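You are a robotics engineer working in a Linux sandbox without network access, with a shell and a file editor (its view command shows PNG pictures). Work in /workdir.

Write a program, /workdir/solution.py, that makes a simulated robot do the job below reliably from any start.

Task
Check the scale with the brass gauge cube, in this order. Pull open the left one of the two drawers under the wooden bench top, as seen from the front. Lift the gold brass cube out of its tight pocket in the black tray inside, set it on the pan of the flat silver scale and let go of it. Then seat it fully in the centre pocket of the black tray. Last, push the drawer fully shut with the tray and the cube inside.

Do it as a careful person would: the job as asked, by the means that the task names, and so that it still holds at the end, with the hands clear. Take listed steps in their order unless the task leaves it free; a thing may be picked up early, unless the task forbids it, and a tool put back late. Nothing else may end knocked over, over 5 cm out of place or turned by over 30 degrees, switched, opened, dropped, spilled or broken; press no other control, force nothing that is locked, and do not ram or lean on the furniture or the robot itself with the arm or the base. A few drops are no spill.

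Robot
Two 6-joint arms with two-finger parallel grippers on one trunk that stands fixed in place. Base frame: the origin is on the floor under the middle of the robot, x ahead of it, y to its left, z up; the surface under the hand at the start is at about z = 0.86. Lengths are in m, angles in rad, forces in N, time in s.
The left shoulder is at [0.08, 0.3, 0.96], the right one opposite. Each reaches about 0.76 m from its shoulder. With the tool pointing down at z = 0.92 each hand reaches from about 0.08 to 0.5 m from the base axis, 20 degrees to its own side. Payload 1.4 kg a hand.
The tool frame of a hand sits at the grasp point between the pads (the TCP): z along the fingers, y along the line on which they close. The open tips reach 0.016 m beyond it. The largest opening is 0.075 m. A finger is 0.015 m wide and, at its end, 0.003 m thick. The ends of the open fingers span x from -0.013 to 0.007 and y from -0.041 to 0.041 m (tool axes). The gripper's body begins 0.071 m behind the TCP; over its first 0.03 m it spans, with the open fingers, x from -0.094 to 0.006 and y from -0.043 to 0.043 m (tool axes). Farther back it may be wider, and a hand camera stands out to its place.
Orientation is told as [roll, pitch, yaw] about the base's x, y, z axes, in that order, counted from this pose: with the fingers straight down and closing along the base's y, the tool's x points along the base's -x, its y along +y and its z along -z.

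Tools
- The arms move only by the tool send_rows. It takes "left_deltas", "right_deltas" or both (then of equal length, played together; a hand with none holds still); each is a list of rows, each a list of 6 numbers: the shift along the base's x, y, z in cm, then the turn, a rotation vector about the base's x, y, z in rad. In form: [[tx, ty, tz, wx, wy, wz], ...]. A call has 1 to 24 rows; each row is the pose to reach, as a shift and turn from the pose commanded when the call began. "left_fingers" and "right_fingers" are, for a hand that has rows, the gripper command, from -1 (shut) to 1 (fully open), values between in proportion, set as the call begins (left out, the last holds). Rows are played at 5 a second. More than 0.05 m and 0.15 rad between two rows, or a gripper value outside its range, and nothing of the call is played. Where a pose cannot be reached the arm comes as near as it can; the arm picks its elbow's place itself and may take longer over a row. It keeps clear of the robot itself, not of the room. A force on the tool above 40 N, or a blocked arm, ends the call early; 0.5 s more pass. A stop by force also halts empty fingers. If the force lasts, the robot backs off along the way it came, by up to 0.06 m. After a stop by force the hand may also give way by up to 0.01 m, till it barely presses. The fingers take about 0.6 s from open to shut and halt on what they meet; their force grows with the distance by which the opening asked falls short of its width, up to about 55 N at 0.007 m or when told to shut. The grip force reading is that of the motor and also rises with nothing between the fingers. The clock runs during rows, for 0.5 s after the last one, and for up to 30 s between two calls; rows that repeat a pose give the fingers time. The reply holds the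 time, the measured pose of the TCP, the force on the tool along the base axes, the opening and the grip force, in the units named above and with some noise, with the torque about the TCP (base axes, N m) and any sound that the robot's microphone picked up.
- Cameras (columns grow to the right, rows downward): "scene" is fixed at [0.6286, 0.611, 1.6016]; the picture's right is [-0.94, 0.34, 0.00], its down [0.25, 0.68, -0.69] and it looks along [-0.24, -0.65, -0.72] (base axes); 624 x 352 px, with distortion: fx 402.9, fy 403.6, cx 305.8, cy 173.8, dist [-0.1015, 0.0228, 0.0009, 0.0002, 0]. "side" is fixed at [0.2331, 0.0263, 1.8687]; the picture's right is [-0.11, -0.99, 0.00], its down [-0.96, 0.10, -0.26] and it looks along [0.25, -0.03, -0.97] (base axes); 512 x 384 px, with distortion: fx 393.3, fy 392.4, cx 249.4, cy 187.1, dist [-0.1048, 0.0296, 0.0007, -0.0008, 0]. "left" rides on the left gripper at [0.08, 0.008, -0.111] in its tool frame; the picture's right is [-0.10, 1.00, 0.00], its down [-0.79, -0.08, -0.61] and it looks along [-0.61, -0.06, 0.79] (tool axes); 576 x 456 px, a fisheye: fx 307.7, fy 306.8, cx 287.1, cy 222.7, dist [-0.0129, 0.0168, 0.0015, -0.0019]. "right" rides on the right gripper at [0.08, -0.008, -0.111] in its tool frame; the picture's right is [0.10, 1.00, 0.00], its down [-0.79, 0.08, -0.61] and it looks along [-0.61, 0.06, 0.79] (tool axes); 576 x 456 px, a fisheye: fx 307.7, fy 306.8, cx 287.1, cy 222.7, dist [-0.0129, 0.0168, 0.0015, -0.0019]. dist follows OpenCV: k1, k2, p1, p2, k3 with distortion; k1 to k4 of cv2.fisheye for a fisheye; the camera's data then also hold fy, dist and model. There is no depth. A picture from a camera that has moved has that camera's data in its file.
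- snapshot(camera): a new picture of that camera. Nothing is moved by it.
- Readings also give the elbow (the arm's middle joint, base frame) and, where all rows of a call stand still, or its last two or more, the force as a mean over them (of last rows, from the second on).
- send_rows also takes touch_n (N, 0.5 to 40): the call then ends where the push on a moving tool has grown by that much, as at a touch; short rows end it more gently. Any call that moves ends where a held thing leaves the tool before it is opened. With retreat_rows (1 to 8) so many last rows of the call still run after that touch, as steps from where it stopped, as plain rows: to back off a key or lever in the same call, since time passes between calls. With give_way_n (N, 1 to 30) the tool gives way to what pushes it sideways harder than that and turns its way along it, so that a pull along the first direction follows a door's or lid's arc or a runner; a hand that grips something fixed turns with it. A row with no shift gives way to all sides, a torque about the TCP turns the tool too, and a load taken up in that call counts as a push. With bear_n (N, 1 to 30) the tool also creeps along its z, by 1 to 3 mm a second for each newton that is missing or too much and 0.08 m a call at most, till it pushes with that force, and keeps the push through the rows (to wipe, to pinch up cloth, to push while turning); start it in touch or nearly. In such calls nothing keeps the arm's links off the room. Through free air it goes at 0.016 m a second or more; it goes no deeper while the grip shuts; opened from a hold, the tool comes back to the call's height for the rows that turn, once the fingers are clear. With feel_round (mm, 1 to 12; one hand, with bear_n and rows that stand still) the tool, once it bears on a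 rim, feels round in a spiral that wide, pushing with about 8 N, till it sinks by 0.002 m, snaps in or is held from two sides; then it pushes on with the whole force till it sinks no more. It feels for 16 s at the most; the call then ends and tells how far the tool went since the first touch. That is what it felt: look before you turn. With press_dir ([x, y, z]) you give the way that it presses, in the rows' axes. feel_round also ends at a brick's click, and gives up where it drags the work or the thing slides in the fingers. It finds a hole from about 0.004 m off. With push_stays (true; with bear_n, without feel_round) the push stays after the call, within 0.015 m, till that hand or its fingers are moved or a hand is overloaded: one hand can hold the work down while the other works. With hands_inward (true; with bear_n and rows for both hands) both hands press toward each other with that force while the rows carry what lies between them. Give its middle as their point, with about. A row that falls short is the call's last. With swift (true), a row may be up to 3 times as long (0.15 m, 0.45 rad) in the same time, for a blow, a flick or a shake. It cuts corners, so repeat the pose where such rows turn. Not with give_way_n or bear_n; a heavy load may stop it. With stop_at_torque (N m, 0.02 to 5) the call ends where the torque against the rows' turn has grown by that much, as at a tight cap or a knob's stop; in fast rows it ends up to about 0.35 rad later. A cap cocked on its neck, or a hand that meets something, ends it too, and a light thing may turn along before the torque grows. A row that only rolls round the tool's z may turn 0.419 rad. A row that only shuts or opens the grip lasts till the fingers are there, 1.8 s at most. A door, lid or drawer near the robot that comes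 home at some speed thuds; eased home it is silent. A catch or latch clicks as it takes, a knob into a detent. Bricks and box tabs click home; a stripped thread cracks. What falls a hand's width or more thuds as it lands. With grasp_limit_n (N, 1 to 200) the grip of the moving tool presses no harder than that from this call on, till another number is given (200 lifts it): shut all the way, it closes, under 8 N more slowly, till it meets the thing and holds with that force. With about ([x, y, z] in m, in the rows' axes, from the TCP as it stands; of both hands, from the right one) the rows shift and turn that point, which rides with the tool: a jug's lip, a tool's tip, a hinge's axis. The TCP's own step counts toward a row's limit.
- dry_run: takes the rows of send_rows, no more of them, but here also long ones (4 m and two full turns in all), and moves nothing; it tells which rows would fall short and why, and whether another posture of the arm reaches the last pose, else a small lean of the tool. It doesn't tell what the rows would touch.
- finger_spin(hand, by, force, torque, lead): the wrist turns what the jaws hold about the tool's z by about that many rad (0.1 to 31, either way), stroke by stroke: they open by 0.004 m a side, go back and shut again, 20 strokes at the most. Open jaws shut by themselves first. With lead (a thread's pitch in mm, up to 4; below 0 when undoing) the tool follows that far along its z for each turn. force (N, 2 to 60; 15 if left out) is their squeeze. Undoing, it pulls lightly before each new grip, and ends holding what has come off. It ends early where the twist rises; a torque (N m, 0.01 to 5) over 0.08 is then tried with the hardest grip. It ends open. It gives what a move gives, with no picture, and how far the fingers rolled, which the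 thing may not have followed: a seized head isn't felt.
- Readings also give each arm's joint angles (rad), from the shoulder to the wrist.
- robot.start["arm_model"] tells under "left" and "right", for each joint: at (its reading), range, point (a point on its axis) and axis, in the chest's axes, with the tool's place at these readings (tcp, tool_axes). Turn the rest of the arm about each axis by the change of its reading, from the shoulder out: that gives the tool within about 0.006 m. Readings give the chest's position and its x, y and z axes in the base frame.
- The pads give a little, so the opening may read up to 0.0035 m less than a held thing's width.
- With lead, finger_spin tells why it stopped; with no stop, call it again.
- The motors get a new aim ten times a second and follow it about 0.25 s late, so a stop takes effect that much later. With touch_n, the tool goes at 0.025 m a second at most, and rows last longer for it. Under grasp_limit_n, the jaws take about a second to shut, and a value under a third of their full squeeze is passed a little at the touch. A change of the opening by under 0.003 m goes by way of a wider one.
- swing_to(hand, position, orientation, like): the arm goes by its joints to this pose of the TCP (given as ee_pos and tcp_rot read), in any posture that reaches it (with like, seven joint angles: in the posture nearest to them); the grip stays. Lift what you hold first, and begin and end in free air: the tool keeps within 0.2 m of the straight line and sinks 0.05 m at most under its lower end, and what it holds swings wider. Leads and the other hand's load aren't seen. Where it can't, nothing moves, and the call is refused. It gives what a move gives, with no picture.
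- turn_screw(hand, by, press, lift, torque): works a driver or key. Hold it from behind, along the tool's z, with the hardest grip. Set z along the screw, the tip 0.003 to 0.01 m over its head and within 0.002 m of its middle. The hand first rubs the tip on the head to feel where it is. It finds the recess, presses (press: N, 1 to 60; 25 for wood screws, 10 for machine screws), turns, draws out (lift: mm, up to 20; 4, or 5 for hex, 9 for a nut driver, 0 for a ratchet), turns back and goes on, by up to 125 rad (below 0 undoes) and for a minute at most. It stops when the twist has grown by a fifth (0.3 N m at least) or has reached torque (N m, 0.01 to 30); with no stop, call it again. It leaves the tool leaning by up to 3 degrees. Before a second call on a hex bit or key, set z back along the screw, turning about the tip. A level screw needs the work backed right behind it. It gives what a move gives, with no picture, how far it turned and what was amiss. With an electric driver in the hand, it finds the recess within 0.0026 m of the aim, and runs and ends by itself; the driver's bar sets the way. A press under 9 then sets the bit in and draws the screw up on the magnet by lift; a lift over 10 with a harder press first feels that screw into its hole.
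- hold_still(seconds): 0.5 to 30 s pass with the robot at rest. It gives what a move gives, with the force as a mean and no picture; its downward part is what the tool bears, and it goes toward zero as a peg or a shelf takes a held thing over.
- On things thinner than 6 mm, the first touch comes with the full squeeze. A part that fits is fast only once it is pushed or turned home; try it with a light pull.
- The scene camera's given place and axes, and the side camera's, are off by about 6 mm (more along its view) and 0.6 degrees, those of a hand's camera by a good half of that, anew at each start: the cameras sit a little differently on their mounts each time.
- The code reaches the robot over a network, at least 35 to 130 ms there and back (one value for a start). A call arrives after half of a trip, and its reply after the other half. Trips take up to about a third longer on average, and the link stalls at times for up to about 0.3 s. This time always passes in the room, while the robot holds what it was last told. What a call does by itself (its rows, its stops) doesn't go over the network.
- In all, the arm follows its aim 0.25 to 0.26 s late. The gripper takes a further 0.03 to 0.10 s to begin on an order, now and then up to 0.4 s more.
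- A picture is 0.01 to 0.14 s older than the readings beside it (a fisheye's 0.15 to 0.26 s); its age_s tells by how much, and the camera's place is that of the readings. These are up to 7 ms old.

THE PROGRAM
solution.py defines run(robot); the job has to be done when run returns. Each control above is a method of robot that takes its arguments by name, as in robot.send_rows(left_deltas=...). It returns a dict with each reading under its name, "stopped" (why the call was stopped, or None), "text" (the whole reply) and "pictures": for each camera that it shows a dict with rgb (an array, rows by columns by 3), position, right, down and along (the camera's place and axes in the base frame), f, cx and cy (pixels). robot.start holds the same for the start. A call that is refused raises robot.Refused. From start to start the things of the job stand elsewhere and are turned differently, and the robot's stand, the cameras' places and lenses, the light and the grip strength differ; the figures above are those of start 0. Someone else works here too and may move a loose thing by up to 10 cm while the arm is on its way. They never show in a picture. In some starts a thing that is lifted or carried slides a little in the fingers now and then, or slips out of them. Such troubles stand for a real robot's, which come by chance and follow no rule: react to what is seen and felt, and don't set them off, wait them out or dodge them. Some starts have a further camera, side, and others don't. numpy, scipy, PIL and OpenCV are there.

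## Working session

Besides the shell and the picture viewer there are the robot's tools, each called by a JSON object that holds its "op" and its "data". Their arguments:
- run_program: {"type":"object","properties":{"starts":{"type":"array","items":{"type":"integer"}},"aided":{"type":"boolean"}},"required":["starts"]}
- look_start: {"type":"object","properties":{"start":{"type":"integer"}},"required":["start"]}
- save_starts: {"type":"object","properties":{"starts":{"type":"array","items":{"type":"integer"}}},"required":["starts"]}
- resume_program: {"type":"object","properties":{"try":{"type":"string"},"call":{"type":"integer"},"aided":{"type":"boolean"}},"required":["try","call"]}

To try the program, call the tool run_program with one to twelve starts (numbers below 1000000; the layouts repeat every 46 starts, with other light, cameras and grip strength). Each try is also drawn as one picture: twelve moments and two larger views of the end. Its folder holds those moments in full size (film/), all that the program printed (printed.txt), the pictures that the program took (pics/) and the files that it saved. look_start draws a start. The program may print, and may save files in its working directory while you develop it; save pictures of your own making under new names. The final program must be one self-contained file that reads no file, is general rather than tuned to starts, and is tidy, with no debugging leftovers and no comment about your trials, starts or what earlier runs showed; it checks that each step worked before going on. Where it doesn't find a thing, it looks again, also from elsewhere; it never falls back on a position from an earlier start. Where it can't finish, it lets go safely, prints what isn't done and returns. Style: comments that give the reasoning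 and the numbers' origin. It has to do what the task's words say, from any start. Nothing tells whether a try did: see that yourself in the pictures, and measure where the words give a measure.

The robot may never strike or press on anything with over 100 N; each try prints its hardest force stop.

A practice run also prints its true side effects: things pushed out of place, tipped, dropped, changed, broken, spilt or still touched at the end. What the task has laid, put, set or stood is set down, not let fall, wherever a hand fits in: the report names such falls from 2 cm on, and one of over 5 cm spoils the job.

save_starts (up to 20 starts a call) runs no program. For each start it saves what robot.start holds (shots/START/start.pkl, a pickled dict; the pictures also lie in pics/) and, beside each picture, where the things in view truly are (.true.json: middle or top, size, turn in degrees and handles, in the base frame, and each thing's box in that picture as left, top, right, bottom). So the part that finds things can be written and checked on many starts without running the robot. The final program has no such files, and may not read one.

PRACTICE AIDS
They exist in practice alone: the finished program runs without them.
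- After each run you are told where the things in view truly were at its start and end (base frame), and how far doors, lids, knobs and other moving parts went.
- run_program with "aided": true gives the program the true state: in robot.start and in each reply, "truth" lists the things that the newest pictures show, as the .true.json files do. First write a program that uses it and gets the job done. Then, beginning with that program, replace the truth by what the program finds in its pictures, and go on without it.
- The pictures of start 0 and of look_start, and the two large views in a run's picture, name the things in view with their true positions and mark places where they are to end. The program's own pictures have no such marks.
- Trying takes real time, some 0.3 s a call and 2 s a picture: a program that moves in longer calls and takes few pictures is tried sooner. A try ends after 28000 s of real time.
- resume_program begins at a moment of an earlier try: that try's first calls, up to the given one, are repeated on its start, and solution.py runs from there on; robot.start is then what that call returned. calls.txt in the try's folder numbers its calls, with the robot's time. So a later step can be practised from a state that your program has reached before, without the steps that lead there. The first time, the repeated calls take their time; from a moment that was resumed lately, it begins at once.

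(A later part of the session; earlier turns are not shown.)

```bash
cd /workdir && cat build.sh && wc -l src/*.py && cat src/80_job.py src/90_run.py
```

```text
cd /workdir; cat src/[0-9][0-9]_*.py > final.py; if [ "$1" = final ]; then cp final.py solution.py; else cat final.py tools/devlog.py > solution.py; fi; python3 -c "import solution"; python3 -m pyflakes final.py 2>/dev/null
   92 src/10_geometry.py
   28 src/20_world.py
  281 src/30_vision.py
  118 src/35_finding.py
   96 src/36_bench.py
   82 src/40_arm.py
  137 src/50_room.py
  253 src/60_motion.py
  115 src/70_plan.py
  108 src/72_transfer.py
  508 src/80_job.py
   18 src/90_run.py
 1836 total


# ---------------------------------------------------------------------------
# The job
# ---------------------------------------------------------------------------

LEAST_HELD_GAP = 0.018   # the pads give 0.0035 m; under this the cube is not between them
LEAST_EYE_HEIGHT = 0.03  # over a surface; from lower down it is seen too flat to measure on


class Job:
    def __init__(self, robot):
        self.robot, self.room = robot, Room()
        self.arms = [Arm(robot, side, self.room) for side in SIGN]
        self.holder = None  # the arm that holds the cube
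        self.held = None    # and the cube's pose in that tool's frame
        self.last_site = TRAY_TOP * UP  # where the cube was last seen or handled
        self.random = np.random.default_rng(0)
        self.missed = []    # arm and heading of the approaches that have failed in a row

    def persist(self, step, tries):
        """Run a step until it reports success, getting clear after each setback."""
        for _ in range(tries):
            try:
                if step():
                    return
                last = "it was not seen to have worked"
            except Trouble as trouble:
                last = trouble
                print(f"Setback: {trouble}.")
                self.get_clear()
        raise Trouble(last)

    def get_clear(self):
        if self.holder is not None and self.holder.gap < LEAST_HELD_GAP:
            self.last_site, self.holder, self.missed = self.holder.tool.p, None, []
        self.room.cube = None
        for arm in self.arms:
            if not arm.parked and self.room.clearance(arm, arm.joints, arm.gap) < 0.03:
                if arm is not self.holder:
                    arm.grip(WORK_GAP)
                arm.withdraw(0.05)

    def let_go(self):
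        """Put down what is held, right where it is, and fold the arms away."""
        arm = self.holder
        if arm is not None:
            arm.press(-UP, 3, 0.3)
            arm.grip(WORK_GAP, 6)
            self.holder = None
            arm.withdraw(0.08)
        for arm in self.arms:
            arm.park()

    # ----- Looking -----

    def look(self, arm):
        view = arm.look()
        if arm is self.holder:
            self.check_hold()
            self.follow_slip(view)
            view.hide((view.tool @ self.held).place(corners([-CUBE / 2] * 3, [CUBE / 2] * 3)), 4)
        return view

    def follow_slip(self, view):
        """Note where the cube now sits in the fingers.  Between the pads it can only pivot."""
        cube = find_cube(view, view.tool @ self.held, 0.035, (DEG, 5 * DEG, DEG))
        if cube is not None:
            self.note_hold(view.tool, cube)

    def note_hold(self, tool, cube):
        held = tool.inverse() @ cube
        self.held = Pose(held.p, pointing(0, grip_tilt(held)).T)

    def check_hold(self):
        if self.holder.gap < LEAST_HELD_GAP:
            raise Trouble("the cube has slipped out of the fingers")

    def spot_cube(self, view, guess, span, lean, doubt, yaws=(0,)):
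        """The pose of the standing cube, if it shows within span of guess.
        doubt is how well the view's height is known."""
        cube = find_cube(view, guess, span, lean, yaws)
        if cube is None:
            return None
        # Its range follows from its size and from the height it stands at: weigh the two.
        sight, error = unit(cube.p - view.eye), 0.02 * np.linalg.norm(cube.p - view.eye)
        above = cube.p[2] - CUBE / 2 - self.room.stand_near(guess.p).footing(cube.p)
        self.last_site = cube.p
        return cube.shifted(-sight * above * sight[2] / (sight[2] ** 2 + (doubt / error) ** 2))

    def spot_stand(self, arm, view, stand, guess, span):
        """The pose of the tray or the scale, if it shows within span of guess.  The readings
        tell the hand's height to 0.02 m, so a fit that needs more than that is a false one."""
        seen = stand.find(view, guess, span)
        if seen is not None and abs(stand.top + seen.local(view.tool.p)[2] - arm.pose.p[2]) < 0.028:
            return seen
        return None

    def locate(self, arm, view, stand, seen):
        """Note where the tray or the scale was seen, measured from the bench's own edges."""
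        from_tool = view.tool.inverse() @ seen
        register_level(view, seen, stand.top)
        register_top(view, 0.9)  # a part of that edge leaves shift and turn confused
        if stand is self.room.tray:
            register_walls(view, self.room.opening)
        stand.put(view.tool @ from_tool)
        arm.adopt(view.tool)
        apart = arm.bench.p - arm.other.bench.p  # up to 0.012 m of it may be that arm's own error
        arm.other.bench = arm.other.bench.shifted(apart - np.clip(apart, -0.012, 0.012))

    def face(self, target, range_, tilt, unlike=None):
        """Bring the better placed hand to a view of target; gives that arm."""
        (_, pose), arm = min(((vantage(arm, target, range_, tilt * DEG, unlike), arm)
                              for arm in ([self.holder] if self.holder else self.arms)),
                             key=lambda offer: offer[0][0] + 0.3 * offer[1].parked)
        arm.other.park()
        arm.travel(arm.reading(pose), None if self.holder else FULL_GAP, self.holder is not None)
        return arm

    def survey(self, target, range_, tilt, again=True):
        """Look at target from some way off, for the tray or the scale and for the cube.
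        Gives the view."""
        room, stand = self.room, self.room.stand_near(target)
        arm = self.face(target, range_, tilt)
        view, seen, bulk = self.look(arm), None, corners(*stand.boxes[0])
        if stand.lost:
            seen = self.spot_stand(arm, view, stand, upright([*target[:2], stand.top]), 0.22)
            if again and seen is not None and not view.covers(seen.place(bulk)):
                return self.survey(np.array([*seen.p[:2], stand.top]), range_, tilt, False)
        elif view.covers(stand.pose.place(bulk)):
            seen = self.spot_stand(arm, view, stand, stand.pose, 0.14)
        if seen is not None:
            self.locate(arm, view, stand, seen)
        if self.holder is None and room.cube is None:
            room.cube = self.spot_cube(view, upright([*target[:2], stand.foot + CUBE / 2]), 0.45,
                                       (DEG, DEG, 15 * DEG), 0.02 if seen is None else 0.002,
                                       (0, 30, 60))
        return view

    def find_missing(self):
        """Look from one place after another until the tray, the scale and the cube are known."""
        room = self.room
        middle = (PANEL_BACK - room.opening) / 2 + 0.02
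        lookouts = {  # x and y of the target, range, tilt
            room.tray: [(middle, -0.08, 0.38, 10), (middle, 0.15, 0.38, 25), (middle, -0.2, 0.3, 0),
                        (0.02, -0.1, 0.35, 45), (0.02, 0.15, 0.35, 45)],
            room.scale: [(0.13, -0.1, 0.33, 35), (0.13, 0.2, 0.42, 40), (0.13, -0.4, 0.42, 40)]}
        for stand, places in lookouts.items():
            if stand.pose is not None:  # first where it was last seen
                places.insert(0, (*stand.pose.p[:2], 0.3, places[0][3]))
            for x, y, range_, tilt in places:
                if stand.lost:
                    self.survey(np.array([x, y, stand.top]), range_, tilt)
            if stand.lost:
                raise Trouble(f"the {stand.name} does not show")
        # A lost cube is looked for ever further from where it was last, at spots not yet seen.
        spots = room.open_spots()
        for _ in range(10):
            if room.cube or self.holder or not len(spots):
                break
            target = spots[np.argmin(np.linalg.norm((spots - self.last_site) * [1, 1, 0.2], axis=1))]
            view = self.survey(target, 0.33, 15 if target[2] < SLAB_BOTTOM else 35)
            seen = (room.in_sight(view.eye, spots) & (sample(view.free, view.project(spots)) > 0)
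                    & (np.linalg.norm(spots - view.eye, axis=1) < 0.5) & (spots[:, 2] == target[2]))
            spots = spots[~seen & (np.linalg.norm(spots - target, axis=1) > 0.06)]
        if not (room.cube or self.holder):
            raise Trouble("the cube does not show")

    def take_bearings(self, arm, near, arrived=False):
        """Look, at work near this place, and set the arm's reckoning right by the tray or the
        scale.  Gives the view, and how well its height is known."""
        view, stand = self.look(arm), self.room.stand_near(near)
        away = np.linalg.norm(near - stand.pose.p)
        # Once the hand is low beside it, the tray is seen too flat and small to improve on that.
        if (view.eye[2] - stand.top < LEAST_EYE_HEIGHT or (away > 0.1 and not arrived)
                or not (view.covers(stand.pose.p) and self.room.in_sight(view.eye, stand.pose.p))):
            return view, 0.005
        seen = self.spot_stand(arm, view, stand, stand.pose, 0.14 if arrived else 0)
        if seen is None:
            if arrived and away < 0.1:
                stand.lost = True
                raise Trouble(f"the {stand.name} is not where it was")
            return view, 0.01
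        bench = squared(seen, stand.pose) @ stand.pose.inverse()
        drift = bench.local(view.tool.p) - view.tool.p
        if np.linalg.norm(drift[:2]) > 0.025 or abs(bench.yaw) > 8 * DEG:  # too much for the readings
            self.locate(arm, view, stand, seen)
            raise Trouble(f"the {stand.name} has been moved")
        view.refer_to(bench)
        arm.adopt(view.tool)
        return view, 0.001 + 0.03 * away  # 2 degrees of lean

    # ----- The drawer -----

    def survey_bench(self):
        """Find the bench's front and, along it, the drawer next to its left end."""
        left = self.arms[0]
        bench = register_roughly(View(self.robot.snapshot(camera="scene")["pictures"]["scene"]))
        for arm in self.arms:
            if arm.pose.p[2] < 1:
                arm.line(arm.aim.shifted(0.12 * UP), step=0.04)
        for swivel in np.array([0, 25, -25, -50]) * DEG:
            heading = swivel + (bench.yaw if bench else 0)
            left.travel(left.within_reach(Pose(np.array([0.3, 0.3, 1.08]), pointing(heading, 45 * DEG))))
            view = left.look()
            view.refer_to(view.tool @ left.pose.inverse() @ (bench or ORIGIN))
            # The fixed camera knows the front's line better than a hand's does.
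            front = bench or register_roughly(view)
            if front and register_left_end(view) and register_handle(view, 0.12):
                # The handle lies where the line of sight to it meets the front.
                reckoned = front.inverse() @ left.pose @ view.tool.inverse()
                eye, handle = reckoned.place([view.eye, HANDLE_HEIGHT * UP])
                along = eye[1] + (handle[1] - eye[1]) * eye[0] / (eye[0] - handle[0])
                for arm in self.arms:
                    arm.bench = front @ upright(along * LEFTWARD)
                return
        raise Trouble("the bench's left drawer does not show")

    def sight_handle(self, arm, span):
        """Set the arm's reckoning right by the drawer's front; gives the shift along that."""
        view, was = arm.look(), arm.tool
        if not (register_front(view) and register_handle(view, span)):
            raise Trouble("the handle does not show")
        arm.adopt(view.tool)
        return was.p[1] - view.tool.p[1]

    def face_handle(self):
        """Bring the better placed hand in front of the handle; gives it and its way out."""
        for _ in range(4):
            (_, way), arm = max(((plan_pull(arm), arm) for arm in self.arms), key=lambda x: x[0][0])
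            if not way:
                break
            arm.other.park()
            arm.travel(arm.reading(way[0].shifted(-0.1 * way[0].R[:, 2])), HANDLE_GAP)
            aside = self.sight_handle(arm, 0.15)
            other = arm.other.bench  # that arm has errors of its own, but needs the handle's place
            arm.other.bench = other @ upright(other.local(arm.bench.p) * LEFTWARD)
            if abs(aside) < 0.03:
                return arm, way
        raise Trouble("the handle is out of reach")

    def open_drawer(self):
        room = self.room
        if room.opening > 0.02:  # left ajar by an earlier pull; the handle is found with it shut
            self.shut_drawer()
        self.survey_bench()
        arm, way = self.face_handle()
        inward, outward = way[0].R[:, 2], -arm.bench.R[:, 0]
        try:
            arm.settle(arm.reading(way[0].shifted(-0.05 * inward)), 0.004)
            self.sight_handle(arm, 0.012)
            arm.settle(arm.reading(way[0].shifted(-0.03 * inward)), 0.004)
            arm.settle(arm.reading(way[0]), 0.004, step=0.005)
            arm.grip(0, 8, grasp_limit_n=20)
            if not 0.007 < arm.gap < 0.02:  # the bar is 0.012 m thick
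                raise Trouble("the fingers missed the handle")
            start = arm.pose.p
            arm.adopt(Pose(way[0].p, arm.tool.R))
            if arm.follow([arm.reading(pose) for pose in way[:2] + way[2:-2:2] + way[-2:]]):
                arm.haul(arm.pose.p + outward * (arm.tool.p[0] - way[-1].p[0]))
            # The soft wrist stretches, so the drawer trails the reading by about a centimetre.
            room.slide_to(max((arm.pose.p - start) @ outward - 0.01, 0))
            if arm.gap < 0.007 or room.opening < 0.2:
                raise Trouble("the drawer did not come out with the hand")
        finally:
            arm.grip(0.035)
            arm.line(arm.aim.shifted(-0.05 * arm.aim.R[:, 2]))
        return True

    def slide_drawer(self, to):
        """Move the open drawer by its rim."""
        room = self.room
        (cost, way), arm = min(((plan_slide(arm, to), arm) for arm in self.arms),
                               key=lambda x: x[0][0])
        if cost > OUT_OF_THE_QUESTION:
            raise Trouble("the drawer's rim is out of reach")
        arm.other.park()
        arm.travel(arm.reading(way[0]), FULL_GAP)
        try:
            arm.settle(arm.reading(way[1].shifted(-0.008 * UP)), 0.004)
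            arm.grip(0, 8, grasp_limit_n=30)
            if not 0.002 < arm.gap < 0.025:  # the walls are 0.004 m thick, the panel 0.02 m
                raise Trouble("the fingers missed the drawer's rim")
            start, inward = arm.pose.p, arm.bench.R[:, 0]
            arm.haul(start + (room.opening - to) * inward)
            room.slide_to(room.opening + (start - arm.pose.p) @ inward)
        finally:
            arm.grip(FULL_GAP)
            arm.line(arm.aim.shifted(0.06 * UP))

    def shut_drawer(self):
        room = self.room
        for opening in room.opening * np.linspace(1, 0.5, 6):
            # Reckon with the drawer standing 0.015 m further out than is thought.
            (cost, way), arm = min(((plan_push(arm, opening + 0.015), arm) for arm in self.arms),
                                   key=lambda x: x[0][0] + 0.3 * x[1].parked)
            if cost < 12:
                break
        else:
            raise Trouble("the drawer's front is out of reach")
        if opening < room.opening:
            self.slide_drawer(opening - 0.02)
        arm.other.park()
        inward = arm.bench.R[:, 0]
        arm.travel(arm.reading(way[0]), 0.0)
        if not arm.line(arm.reading(way[1]), step=0.01):
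            room.slide_to(min(room.opening + 0.03, DRAWER_TRAVEL))
            raise Trouble("the hand was stopped as it came down in front of the drawer")
        arm.clicks = 0
        try:
            # The last 0.03 m go by force, so that the drawer comes home without being rammed.
            if arm.line(*map(arm.reading, way[2:-1] + [way[-1].shifted(-0.03 * FORWARD)]), step=0.008):
                for _ in range(3):
                    if not arm.clicks:
                        arm.press(inward, 8)
            if not arm.clicks:
                raise Trouble("the drawer's catch was not heard to take")
            arm.press(inward, 3)  # the catch takes a few millimetres before the end
        finally:
            room.slide_to(0.0 if arm.clicks else max(PANEL_FRONT - arm.tool.place(TIP)[0], 0))
            arm.line(arm.pose.shifted(-(0.1 if arm.clicks else 0.02) * inward))
        return True

    # ----- The cube -----

    def shunning(self, arm, sites):
        """A cost, by [site, face, tilt], for headings at which this arm has just failed."""
        return sum(5 * (abs(wrapped(sites.headings[..., None] - heading)) < 30 * DEG)
                   for failed, heading in self.missed if failed is arm)

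    def best_grip(self, weighed):
        """(cost, arm, heading, tilt) of the grip that suits what is to follow."""
        room, cube = self.room, self.room.cube
        # Outside the tray the jaws may close somewhat askew: they square the cube up.
        in_tray = distance(room.tray.pose.local(cube.p), TRAY) < 0
        skews = np.zeros(1) if in_tray else np.arange(-24, 25, 8) * DEG
        here = Sites(room, [cube @ upright((0, 0, 0), skew) for skew in skews])
        costs = here.taking(destinations(room, weighed)) + (skews[:, None, None] / (5 * DEG)) ** 2
        for index, arm in enumerate(self.arms):
            costs[index] += 0.3 * arm.parked + self.shunning(arm, here)
        index, skew, face, tilt = cheapest(costs)
        return costs.min(), self.arms[index], here.headings[skew, face], TILTS[tilt]

    def make_room(self, weighed):
        """Move the drawer if the work is much easier at another opening."""
        room = self.room
        now, costs = room.opening, {}
        # The arms disagree by a centimetre; the hopeful one at worst ends with a light touch.
        widest = max(widest_opening(arm.bench) for arm in self.arms) + 0.008
        for opening in (now, widest, now - 0.05, now - 0.1):
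            room.slide_to(opening)
            costs[opening] = self.best_grip(weighed)[0] + 5 * (opening != now)
        room.slide_to(now)
        best = min(costs, key=costs.get)
        if abs(best - now) > 0.012:
            self.slide_drawer(best)
            room.cube, room.tray.lost = None, True
            self.find_missing()

    def pick(self, weighed):
        room = self.room
        cost, arm, heading, tilt = self.best_grip(weighed)
        if cost > 12:
            self.make_room(weighed)
            cost, arm, heading, tilt = self.best_grip(weighed)
        if cost > OUT_OF_THE_QUESTION:
            raise Trouble("no grip on the cube is within reach")
        self.missed.append((arm, heading))
        cube, room.cube = squared(room.cube, upright((0, 0, 0), heading)), None
        goal = Pose(*gripping(cube.p, heading, tilt))
        skew, planned = wrapped(heading - cube.yaw), cube.yaw
        arm.other.park()
        arm.travel(arm.reading(goal.shifted(STAND_OFF * backing(goal.R))), WORK_GAP)
        for count, back in enumerate((0.06, 0.025, 0, 0, 0)):
            view, doubt = self.take_bearings(arm, cube.p, count == 0)
            # Where part of the cube may be hidden, the bearings alone lead to it.
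            foot = cube.p + corners((-0.02, -0.02, -CUBE / 2), (0.02, 0.02, -CUBE / 2))
            if view.eye[2] > foot[0, 2] + LEAST_EYE_HEIGHT and room.in_sight(view.eye, foot).all():
                # Flat views tell the cube's turn badly; only steeper ones may change the heading.
                steep = tilt < 38 * DEG
                seen = self.spot_cube(view, cube, 0.05, (DEG, DEG, (12 if steep else 4) * DEG), doubt)
                if seen is None:
                    raise Trouble("the cube is not where it was")
                cube = upright(seen.p, seen.yaw if steep else planned)
                if abs(wrapped(cube.yaw - planned)) > 20 * DEG:
                    raise Trouble("the cube has been turned")
            goal = Pose(*gripping(cube.p, cube.yaw + skew, tilt))
            goal = arm.reading(goal.shifted(back * backing(goal.R)))
            if not back and np.linalg.norm(goal.p - arm.pose.p) < 0.004:
                break
            if (not arm.settle(goal, 0.003 + back / 10)
                    or (not back and arm.pose.p[2] - goal.p[2] > CUBE / 2)):
                raise Trouble("the hand was stopped on its way to the cube")
        arm.grip(0, 8, grasp_limit_n=40)
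        if not LEAST_HELD_GAP < arm.gap < CUBE + 0.003:
            raise Trouble("the fingers did not close squarely on the cube")
        self.holder, self.missed = arm, []
        self.note_hold(arm.tool, upright(cube.p, cube.yaw + skew))
        arm.lift(0.008)  # out of its pocket, if it is in one
        arm.nudge(arm.pose.shifted(0.02 * UP))
        self.check_hold()
        arm.withdraw(0.045)
        self.look(arm)

    def carrying(self, cube):
        """The holder's reading at which the held cube has this pose."""
        return self.holder.reading(cube @ self.held.inverse())

    def land(self, cube):
        """Bring the held cube to this pose by eye, looking from ever nearer, until it bears."""
        arm, back = self.holder, backing((cube @ self.held.inverse()).R)
        arm.travel(self.carrying(cube.shifted(STAND_OFF * back)), loaded=True)
        for count, offset in enumerate((0.05 * back, 0.025 * UP, 0.01 * UP)):
            self.take_bearings(arm, cube.p, count == 0)
            if not arm.settle(self.carrying(cube.shifted(offset)), 0.003 if count else 0.006):
                self.check_hold()
                raise Trouble("the hand was stopped on its way with the cube")
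        arm.press(-UP, 4)

    def release(self, place):
        """Let go of the cube at this place, back off, and see how it stands."""
        self.check_hold()
        arm, self.holder, self.missed = self.holder, None, []
        self.last_site = place.p
        arm.grip(WORK_GAP, 6)
        arm.lift(0.01)  # the fingertips may have sunk onto the surface, and must not drag it
        arm.withdraw(0.09)
        view, doubt = self.take_bearings(arm, place.p)
        self.room.cube = self.spot_cube(view, place, 0.04, (DEG, DEG, 4 * DEG), doubt)

    def seat(self, place, slant):
        """Bring the held cube into the pocket.  Its play, 0.0015 m, is less than the arm can
        be steered to.  So one corner of the cube goes in first, and slides into a corner of
        the pocket; let go there, it rocks flat.  Gives the place, which the loose tray takes
        along as it gives way."""
        arm, tray = self.holder, self.room.tray
        side = min((1, -1), key=lambda side: strain(
            arm, *(part[None] for part in tipped(place, slant, side) @ self.held.inverse()), WORK_GAP))
        signs = np.array([-np.sign(slant), side, 0])
        self.land(tipped(place, slant, side).shifted(-0.0065 * place.R @ signs))  # 0.008 m from the walls
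        arm.line(arm.aim.shifted(0.004 * UP))  # the lighter it bears, the less it drags the tray
        for _ in range(6):
            before = arm.bench
            _, doubt = self.take_bearings(arm, place.p)
            # Here a drift of the bearings is the tray's own.
            drift = before.local(arm.bench.p) * [1, 1, 0]
            arm.bench = arm.bench.shifted(-before.R @ drift)
            tray.pose, place = tray.pose.shifted(drift), place.shifted(drift)
            corner = place.local((arm.tool @ self.held).place(CUBE / 2 * (signs - UP)))
            note('   gaps', mm((POCKET_SIDE / 2 - corner * signs)[:2]), mm(corner[2] + CUBE / 2), 'signs', signs[:2], 'yaw', round(place.yaw / DEG))
            if corner[2] + CUBE / 2 - doubt > POCKET_DEPTH / 2:
                raise Trouble("the cube's corner is not in the pocket")
            # Once it meets one wall, a slanting push would only drag the tray along.
            gaps = (POCKET_SIDE / 2 + doubt - corner * signs) * abs(signs)
            if gaps.max() < 0.0035:
                break
            arm.shove(arm.bench.R @ place.R * signs, gaps * (gaps > 0.003))
        return place

    def on_pan(self):
        cube = self.room.scale.pose.local(self.room.cube.p)
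        return np.all(abs(cube - PAN_MIDDLE)[:2] < PAN_SIZE / 2 - CUBE / 2) and cube[2] > 0

    def in_pocket(self):
        """Whether the cube is seen, from two sides, to sit flat in the centre pocket."""
        place = pocket(self.room.tray.pose)
        if np.linalg.norm(self.room.cube.p - place.p) > POCKET_PITCH / 2:
            return False
        # Glints may mislead from some sides, so no two inspections use the same ones.
        views, heading = [], self.random.uniform(0, np.pi)
        for _ in range(2):
            view, doubt = self.take_bearings(self.face(place.p, 0.2, 30, heading), place.p, True)
            if doubt >= 0.005:
                raise Trouble("the centre pocket does not show")
            views.append(view)
            heading = np.arctan2(*(place.p - view.eye)[1::-1])
        return is_seated(views, place)

    def set_down(self, weighed):
        """Set the held cube down at the best next site."""
        room, arm = self.room, self.holder
        onward = destinations(room, weighed)
        costs = [sites.setting(self.arms.index(arm), grip_tilt(self.held)) + self.shunning(arm, sites)
                 for sites in onward]
        choice = np.argmin([cost.min() for cost in costs])
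        sites, (site, face, tilt) = onward[choice], cheapest(costs[choice])
        if costs[choice].min() > OUT_OF_THE_QUESTION:
            raise Trouble("no place to set the cube down is within reach")
        place = upright(sites.cubes[site].p, sites.headings[site, face])
        slant = TILTS[tilt] - grip_tilt(self.held)
        self.missed.append((arm, place.yaw))
        if sites.exact:
            place = self.seat(place, slant)
        else:
            self.land(tipped(place, slant))
        self.release(place)

    def move_cube(self, weighed):
        """Take the cube one leg on, to the pan or, once it is weighed, to the centre pocket.
        Tells whether it is seen to stand there, with the hand clear."""
        self.find_missing()
        if self.holder is None:
            if weighed and self.in_pocket():
                return True
            self.pick(weighed)
        self.set_down(weighed)
        self.find_missing()
        return not weighed and self.on_pan()


def run(robot):
    job = Job(robot)
    steps = [("open the left drawer", job.open_drawer, 4),
             ("set the cube on the scale", lambda: job.move_cube(weighed=False), 12),
             ("seat the cube in the centre pocket", lambda: job.move_cube(weighed=True), 16),
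             ("shut the drawer", job.shut_drawer, 3)]
    try:
        while steps:
            job.persist(*steps[0][1:])
            print(f"Done: {steps.pop(0)[0]}.")
    except Trouble as trouble:
        print(f"Not done, since {trouble}: " + "; ".join(step[0] for step in steps) + ".")
    try:
        job.let_go()
    except Trouble as trouble:
        print(f"The arms are not folded away: {trouble}.")
```

```bash
cd /workdir && cat src/10_geometry.py src/20_world.py src/30_vision.py
```

```text
import copy
import itertools
import time
from typing import NamedTuple

import cv2
import numpy as np
from scipy.spatial.transform import Rotation

# ---------------------------------------------------------------------------
# Poses
# ---------------------------------------------------------------------------

DEG = np.pi / 180
FORWARD, LEFTWARD, UP = np.eye(3)
TOOL_DOWN = np.diag([-1.0, 1.0, -1.0])  # the tool's axes at roll = pitch = yaw = 0


def about(axis, angle):
    """Rotation matrices about axis 0, 1 or 2, for one angle or an array of them."""
    angle = np.asarray(angle, float)
    i, j = (axis + 1) % 3, (axis + 2) % 3
    R = np.zeros(angle.shape + (3, 3))
    R[..., axis, axis] = 1
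    R[..., i, i] = R[..., j, j] = np.cos(angle)
    R[..., j, i] = np.sin(angle)
    R[..., i, j] = -np.sin(angle)
    return R


def turn(vector):
    return Rotation.from_rotvec(np.array(vector, float)).as_matrix()


def turn_vector(R):
    return Rotation.from_matrix(R).as_rotvec()


def unit(vectors):
    return vectors / np.maximum(np.linalg.norm(vectors, axis=-1, keepdims=True), 1e-12)


def wrapped(angle, period=2 * np.pi):
    return (angle + period / 2) % period - period / 2


class Pose(NamedTuple):
    """A frame: its origin p, and its axes as the columns of R."""
    p: np.ndarray
    R: np.ndarray

    def place(self, points):
        return np.asarray(points, float) @ self.R.T + self.p

    def local(self, points):
        return (np.asarray(points, float) - self.p) @ self.R

    def __matmul__(self, other):
        return Pose(self.place(other.p), self.R @ other.R)

    def inverse(self):
        return Pose(-self.p @ self.R, self.R.T)

    def shifted(self, by):
        return Pose(self.p + by, self.R)

    @property
    def yaw(self):
        return np.arctan2(self.R[1, 0] - self.R[0, 1], self.R[0, 0] + self.R[1, 1])


def upright(p, yaw=0.0):
    return Pose(np.array(p, float), about(2, yaw))


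ORIGIN = upright((0, 0, 0))


def pivoted(point, R):
    """The motion that turns by R about this point."""
    return Pose(point - R @ point, R)


def pointing(yaw, tilt):
    """Tool axes with the fingers tilted from straight down toward the heading yaw.
    The jaws close level, and the hand's camera hangs on the side opposite the heading."""
    return about(2, yaw) @ about(1, -np.asarray(tilt)) @ TOOL_DOWN


def corners(low, high):
    return np.array(list(itertools.product(*zip(low, high))), float)


# ---------------------------------------------------------------------------
# Sizes of the things (m).  Where they stand is always found in the pictures.
# ---------------------------------------------------------------------------

# The bench's frame lies on the floor under the middle of the shut left handle:
# x runs into the bench, y to the left as seen from the front.
BENCH_TOP, SLAB_BOTTOM = 0.86, 0.825
BENCH_EDGE = -0.016                     # the top overhangs the handle by this much
BENCH_LEFT_END = 0.446
HANDLE_HEIGHT, HANDLE_LENGTH = 0.758, 0.128
PANEL_FRONT, PANEL_BACK = 0.037, 0.055  # the two faces of the drawer's front panel
PANEL_BOTTOM, PANEL_TOP = 0.70, 0.815
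RAIL_FRONT, RAIL_BOTTOM = 0.067, 0.68   # the frame's rail under the drawers
DRAWER_HALF_WIDTH = 0.33                # to the inner faces of its side walls
DRAWER_FLOOR, WALL_TOP = 0.707, 0.795
DRAWER_TRAVEL = 0.445

CUBE, CUBE_ROUNDING = 0.025, 0.001
CUBE_DARK_RIM = 0.0003                  # so much of its rounded edges does not show as gold
# The tray's frame lies in the middle of its top face; it has 3 x 3 pockets.
TRAY_SIDE, TRAY_THICKNESS = 0.136, 0.011
POCKET_PITCH, POCKET_SIDE, POCKET_DEPTH = 0.042, 0.028, 0.003
TRAY_TOP = DRAWER_FLOOR + TRAY_THICKNESS
# The scale's frame lies in the middle of its top face, with x away from the display.
SCALE_SIZE, SCALE_TOP, SCALE_PLATE = (0.22, 0.17), 0.878, 0.004
PAN_MIDDLE, PAN_SIZE = np.array([0.018, 0.0, 0.0]), np.array([0.146, 0.14])


# ---------------------------------------------------------------------------
# Pictures
# ---------------------------------------------------------------------------

# The corners of one finger in the tool's frame, with y counted from its pad.
FINGER = np.array([[0.007, 0, 0.016], [-0.013, 0, 0.016], [0.007, 0.003, 0.016],
                   [-0.013, 0.003, 0.016], [0.007, 0.022, -0.045], [-0.032, 0, -0.014],
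                   [0.007, 0, -0.058], [0.007, 0.022, -0.058], [-0.09, 0, -0.038],
                   [-0.09, 0.022, -0.038]])


class View:
    """One picture, with the place of its camera and of the tool that carries that.  These
    start out as the robot reckons them; for a fixed camera the base stands for the tool."""

    def __init__(self, picture, tool=ORIGIN, gap=None):
        self.tool = tool
        self.eye = np.array(picture["position"], float)
        self.axes = np.array([picture[name] for name in ("right", "down", "along")], float)
        self.focal = np.array([picture["f"], picture.get("fy", picture["f"])])
        self.middle = np.array([picture["cx"], picture["cy"]])
        self.dist = np.r_[picture.get("dist", []), np.zeros(5)][:5]
        self.fisheye = picture.get("model") == "fisheye"
        rgb = cv2.GaussianBlur(picture["rgb"].astype(np.float32), (0, 0), 0.6)
        self.free = np.pad(np.ones((rgb.shape[0] - 6, rgb.shape[1] - 6), np.float32), 3)
        if self.fisheye:  # the lens leaves the picture's corners black
            rows, columns = np.indices(self.free.shape)
            self.free[np.hypot(columns - self.middle[0], rows - self.middle[1]) > 315] = 0
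        # Over a quarter of any picture is grey (gripper, drawer, floor): that shows its cast.
        red, _, blue = rgb[self.free > 0].T + 1
        cast = np.sqrt(np.percentile(red / blue, 25))
        self.rgb = rgb * np.float32([1 / cast, 1, cast])
        red, green, blue = np.moveaxis(self.rgb, -1, 0)
        # Shadows scale a picture, so edges are weighed by ratios: the log of the
        # brightness, and the share of red over blue (0 for grey, 0.2 for wood).
        self.light = np.log((red + green + blue) / 3 + 8)
        self.warmth = (red - blue) / (red + blue + 16)
        self.wood = np.log(np.maximum(red - blue, 0) + 25)
        self.whole = self.free.copy()
        if gap is not None:
            for side in (1, -1):
                self.hide(tool.place((FINGER + [0, gap / 2, 0]) * [1, side, 1]))
            self.hide(tool.place(corners((-0.094, -0.06, -0.11), (0.007, 0.06, -0.055))))

    def refer_to(self, frame):
        """From now on, tell this view in another frame (which is given in the present one)."""
        self.eye, self.axes = frame.local(self.eye), self.axes @ frame.R
        self.tool = frame.inverse() @ self.tool

    def project(self, points):
        x, y, z = np.moveaxis((np.asarray(points, float) - self.eye) @ self.axes.T, -1, 0)
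        k = self.dist
        if self.fisheye:
            radius = np.maximum(np.hypot(x, y), 1e-9)
            angle = np.arctan2(radius, z)
            s = angle * (1 + np.polyval([k[3], k[2], k[1], k[0], 0], angle ** 2)) / radius
            flat, ahead = np.stack([x * s, y * s], -1), angle < 1.7
        else:
            x, y = x / np.maximum(z, 1e-3), y / np.maximum(z, 1e-3)
            r2 = x * x + y * y
            s = 1 + np.polyval([k[4], k[1], k[0], 0], r2)
            flat = np.stack([x * s + 2 * k[2] * x * y + k[3] * (r2 + 2 * x * x),
                             y * s + 2 * k[3] * x * y + k[2] * (r2 + 2 * y * y)], -1)
            ahead = (z > 0.01) & (r2 < 2.5)
        return np.where(ahead[..., None], flat * self.focal + self.middle, -1000.0)

    def ray(self, pixel):
        K = np.array([[self.focal[0], 0, self.middle[0]], [0, self.focal[1], self.middle[1]],
                      [0, 0, 1]])
        pixel = np.array(pixel, float).reshape(1, 1, 2)
        flat = (cv2.fisheye.undistortPoints(pixel, K, self.dist[:4]) if self.fisheye
                else cv2.undistortPoints(pixel, K, self.dist))
        return unit(np.r_[flat.ravel(), 1] @ self.axes)

    def covers(self, points):
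        return sample(self.whole, self.project(np.atleast_2d(points))).min() > 0

    def hide(self, solid, rim=6):
        """Mark what lies behind a convex solid as unusable; the rim (px) allows for
        the camera's seat on its mount."""
        mix = np.linspace(0, 1, 6)[:, None, None, None]  # a fisheye bends the edges
        pixels = self.project(mix * solid + (1 - mix) * solid[:, None]).reshape(-1, 2)
        pixels = pixels[pixels[:, 0] > -1000].round().astype(np.int32)
        if len(pixels):
            hull = cv2.convexHull(pixels)
            cv2.fillConvexPoly(self.free, hull, 0)
            cv2.polylines(self.free, [hull], True, 0, 2 * rim + 1)


def sample(image, pixels):
    """The image's values at an array of (column, row) pairs; zero outside it."""
    grid = np.asarray(pixels, np.float32).reshape(len(pixels), -1, 2)
    values = cv2.remap(image, grid, None, cv2.INTER_LINEAR)
    return values.reshape(pixels.shape[:-1] + image.shape[2:])


def find_rectangle(view, image, step, size, guess, span, yaws, cell=0.002):
    """Search the level plane through guess for a rectangle that is lower in image than its
    surroundings, by about step.  Gives its pose and the share of its outline that shows."""
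    half = np.round(np.array(size) / 2 / cell).astype(int)
    strip, count = 4, int(span / cell)
    x, y = [np.arange(-n, n + 1) * cell for n in half + count + strip]
    grid = np.stack(np.broadcast_arrays(x[:, None], y, 0.0), -1)
    best = (guess, 0.0)
    for yaw in yaws:
        frame = upright(guess.p, guess.yaw + yaw)
        pixels = view.project(frame.place(grid))
        values, free = sample(image, pixels), sample(view.free, pixels)
        score = 0
        for axis, side in itertools.product((0, 1), (1, -1)):
            out, back = (np.roll(values, -s * side * strip // 2, axis) for s in (1, -1))
            rise = np.clip((out - back) / step, -0.5, 1)
            rise *= np.roll(free, strip // 2, axis) * np.roll(free, -strip // 2, axis)
            length = 2 * half[1 - axis] + 1
            along = cv2.blur(rise, (length, 3) if axis == 0 else (3, length))
            score = score + np.roll(along, -side * half[axis], axis) / 4
        inner = tuple(slice(n + strip, -n - strip) for n in half)
        at = np.unravel_index(np.argmax(score[inner]), score[inner].shape)
        if score[inner][at] > best[1]:
            best = (Pose(frame.place(grid[inner][at]), frame.R), float(score[inner][at]))
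    return best


def edge(start, end, rising, step, count, layer=0):
    """Rows of (point, direction, the way in which the image rises across it, usual rise,
    layer of the image in which it shows)."""
    start, end = np.array(start, float), np.array(end, float)
    points = start + (np.arange(count)[:, None] + 0.5) / count * (end - start)
    return np.c_[points, np.tile(np.r_[unit(end - start), rising, step, layer], (count, 1))]


def edge_profiles(view, image, usable, edges, pose, reach):
    """For each edge point in view: how clear an edge (0 to 1) lies at each half pixel across
    it, out to reach, and how many pixels it moves across by a shift and a turn of the model."""
    points, usual, layers = edges[:, :3], edges[:, 9:10], edges[:, 10].astype(int)
    pixels = view.project(pose.place(points))
    jacobian = 1e4 * (view.project(pose.place(points[:, None] + 1e-4 * np.eye(3))) - pixels[:, None])
    along, rising = (np.einsum("nk,nkp->np", edges[:, k:k + 3], jacobian) for k in (3, 6))
    along = unit(along)
    across = unit(rising - along * np.sum(rising * along, -1, keepdims=True))
    line = pixels[:, None] + np.arange(-reach - 1, reach + 1.01, 0.5)[:, None] * across[:, None]
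    profile = sample(image, line + along[:, None]) + sample(image, line - along[:, None])
    profile = np.atleast_3d(profile)[np.arange(len(edges)), :, layers]
    free = sample(usable, line) > 0.99
    rise = np.maximum(profile[:, 4:] - profile[:, :-4], 0) * free[:, 4:] * free[:, :-4] / 2
    seen, slopes = free[:, 2 * reach + 2], np.einsum("nkp,np->nk", jacobian, across)
    # The ratio keeps a harsh edge from outweighing faint ones, and leaves each peak in place.
    return np.float32(rise / (rise + usual / 2))[seen], np.c_[slopes, np.cross(points, slopes)][seen]


def fit_edges(view, image, edges_from, guess, shift, lean, reach, usable=None):
    """Move a model from guess until its edges lie on the picture's.  shift and lean say how
    far off the guess may be, per axis of the model, and reach how far that is in pixels.
    A swarm of poses is scattered ever less widely over ever less blurred edges, and the best
    are kept.  Gives the pose and its support, the share of its edge points that show."""
    spread = np.r_[np.broadcast_to(shift, 3), np.broadcast_to(lean, 3)]
    random, swarm = np.random.default_rng(0), np.zeros((40, 6))
    for blur in np.geomspace(reach / 4, 0.15, 18):
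        change = swarm[0]
        pose = guess @ Pose(change[:3], turn(change[3:]))
        clear, slopes = edge_profiles(view, image, view.free if usable is None else usable,
                                      edges_from(pose.local(view.eye)), pose, reach)
        if len(clear) < 15:
            return guess, 0.0
        width = 2 * int(blur) + 1
        table = cv2.blur(cv2.dilate(clear, np.ones((1, width))), (width, 1))
        scatter = np.linalg.inv(slopes.T @ slopes / len(slopes) / blur ** 2 + np.diag(spread ** -2.0))
        steps = random.multivariate_normal(np.zeros(6), scatter, (20, 40))
        swarm = (swarm + steps * np.linspace(0, 1.5, 20)[:, None, None]).reshape(-1, 6)
        columns = 2 * ((swarm - change) @ slopes.T + reach)
        scores = sample(table, np.stack(np.broadcast_arrays(columns, np.arange(len(clear))), -1)).mean(1)
        swarm = swarm[np.argsort(0.002 * np.sum((swarm / spread) ** 2, 1) - scores)[:40]]
    change = swarm.mean(0)
    return guess @ Pose(change[:3], turn(change[3:])), float(np.mean(clear[:, 2 * reach] > 0.4))


def slide_edges(view, image, edges, shifts, yaws=(0.0,), width=0.002, pivot=None):
    """Try a model at each shift, and at each yaw about pivot or the tool.  Gives the pose at which
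    its edges show best, and how well, from 0 to 1; edges mostly out of view count for less."""
    best = (ORIGIN, 0.0)
    for yaw in yaws:
        frame = pivoted(view.tool.p if pivot is None else pivot, about(2, yaw))
        points = edges[:, :3] + shifts[:, None]
        high, low = (view.project(frame.place(points + sign * width * edges[:, 6:9]))
                     for sign in (1, -1))
        seen = sample(view.free, high) * sample(view.free, low)
        rise = np.tanh((sample(image, high) - sample(image, low)) / edges[:, 9])
        scores = np.sum(rise * seen, 1) / np.maximum(seen.sum(1), len(edges) / 3)
        if scores.max() > best[1]:
            best = (frame @ upright(shifts[np.argmax(scores)]), float(scores.max()))
    return best


SIDES = [(np.array([x, y, 0.0]), np.array([-y, x, 0.0]))
         for x, y in ((1, 0), (0, 1), (-1, 0), (0, -1))]  # (outward, along) of a square


def tray_outline(eye):
    """The dark tray against the lighter floor.  Its sides and its pockets' walls are darker
    still, where they face the eye; from above, the pockets' other rims show as faint lines."""
    edges, half, pixel = [], TRAY_SIDE / 2, np.linalg.norm(eye) / 300  # the focal length is 307 px
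    for out, along in SIDES:
        def add(middle, reach, *rest):
            edges.append(edge(middle - along * reach, middle + along * reach, *rest))

        add(out * half, half, -out if eye @ out > half else out, 0.15, 20)
        if eye @ out > half:
            add(out * half - TRAY_THICKNESS * UP, half, out, 0.15, 20)
        for row, column in itertools.product((-1, 0, 1), repeat=2):
            rim = POCKET_PITCH * np.array([row, column, 0]) - out * POCKET_SIDE / 2
            if POCKET_DEPTH * unit(eye - rim) @ out > pixel:
                add(rim - POCKET_DEPTH * UP, 0.45 * POCKET_SIDE, out, 0.15, 4)
                add(rim, 0.45 * POCKET_SIDE, -out, 0.15, 4)
            elif unit(eye)[2] > 0.6:
                for rising in (out, -out):
                    add(rim + pixel * rising, 0.45 * POCKET_SIDE, rising, 0.04, 2)
    return np.vstack(edges)


def scale_outline(eye):
    """The grey plate against the wood, without its rounded corners."""
    edges, half = [], np.r_[np.array(SCALE_SIZE) / 2, 0]
    for out, along in SIDES:
        middle = out * half - UP * SCALE_PLATE * (eye @ out > abs(out @ half))
        reach = along * (abs(along @ half) - 0.02)
        edges.append(edge(middle - reach, middle + reach, out, 0.05, 24))
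    return np.vstack(edges)


def gold_patches(view):
    """Middles and areas (px) of the patches that have the colour of brass: both red and
    green far above blue.  On this measure wood stays under 0.22 and brass is over 0.35."""
    red, green, blue = np.moveaxis(view.rgb, -1, 0)
    gold = (np.minimum(red, 1.1 * green) - blue) / (red + blue + 16) * (red > 0.97 * green)
    count, labels, stats, _ = cv2.connectedComponentsWithStats((gold > 0.27).astype(np.uint8))
    patches = []
    for label in np.flatnonzero(stats[1:, cv2.CC_STAT_AREA] >= 12) + 1:
        # A glint bleaches part of a face, so take the patch's convex hull.
        hull = cv2.convexHull(cv2.findNonZero((labels == label).astype(np.uint8)))
        moments = cv2.moments(hull)
        if moments["m00"] > 0:
            patches.append((np.array([moments["m10"], moments["m01"]]) / moments["m00"],
                            moments["m00"] + cv2.arcLength(hull, True) / 2))
    return patches


def fit_cube(view, guess, shift, lean):
    """Fit the cube's outline, and the creases between its faces, to the picture."""
    red, green, blue = np.moveaxis(view.rgb, -1, 0)
    radius = np.linalg.norm(view.project(guess.p + CUBE * view.axes[0]) - view.project(guess.p))
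    angles = np.linspace(0, 2 * np.pi, 60)
    ring = view.project(guess.p) + 1.1 * radius * np.c_[np.cos(angles), np.sin(angles)]
    # Linear in the colours, so that blur does not shift its edges, and at most zero on the
    # background.  A face that mirrors a lamp turns white, and counts by its brightness.
    warmth = max(np.percentile(sample(view.warmth, ring), 85), 0.1)
    gold = np.maximum(red - blue - warmth * (red + blue),
                      0.6 * (green - 1.6 * np.percentile(sample(green, ring), 80)))
    normals = np.vstack([np.eye(3), -np.eye(3)])
    top = np.argmax(normals @ guess.R[2])

    def cube_edges(eye):
        facing = np.sum(unit(eye - normals * CUBE / 2) * normals, 1)
        edges = []
        for a, b in itertools.permutations(range(6), 2):
            along, out = np.cross(normals[a], normals[b]), normals[a] + normals[b]
            if facing[a] < 0 or not along.any():
                continue
            axis, half = out * (CUBE / 2 - CUBE_ROUNDING - CUBE_DARK_RIM), along * CUBE * 0.42
            if facing[b] < 0:
                sideways = unit(np.cross(eye - axis, along))
                middle = axis + CUBE_ROUNDING * sideways * np.sign(sideways @ out)
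                edges.append(edge(middle - half, middle + half, -out, 12, 8))
            elif a == top and min(facing[a], facing[b]) > 0.2:
                # The lamps glint along the top's rounded edges, above the duller sides.
                middle = out * (CUBE / 2 - CUBE_DARK_RIM)
                edges.append(edge(middle - half, middle + half, normals[a] - normals[b], 30, 8, 1))
        return np.vstack(edges)

    return fit_edges(view, np.dstack([gold, green]), cube_edges, guess, shift, lean,
                     int(0.4 * radius) + 3, view.whole)
```

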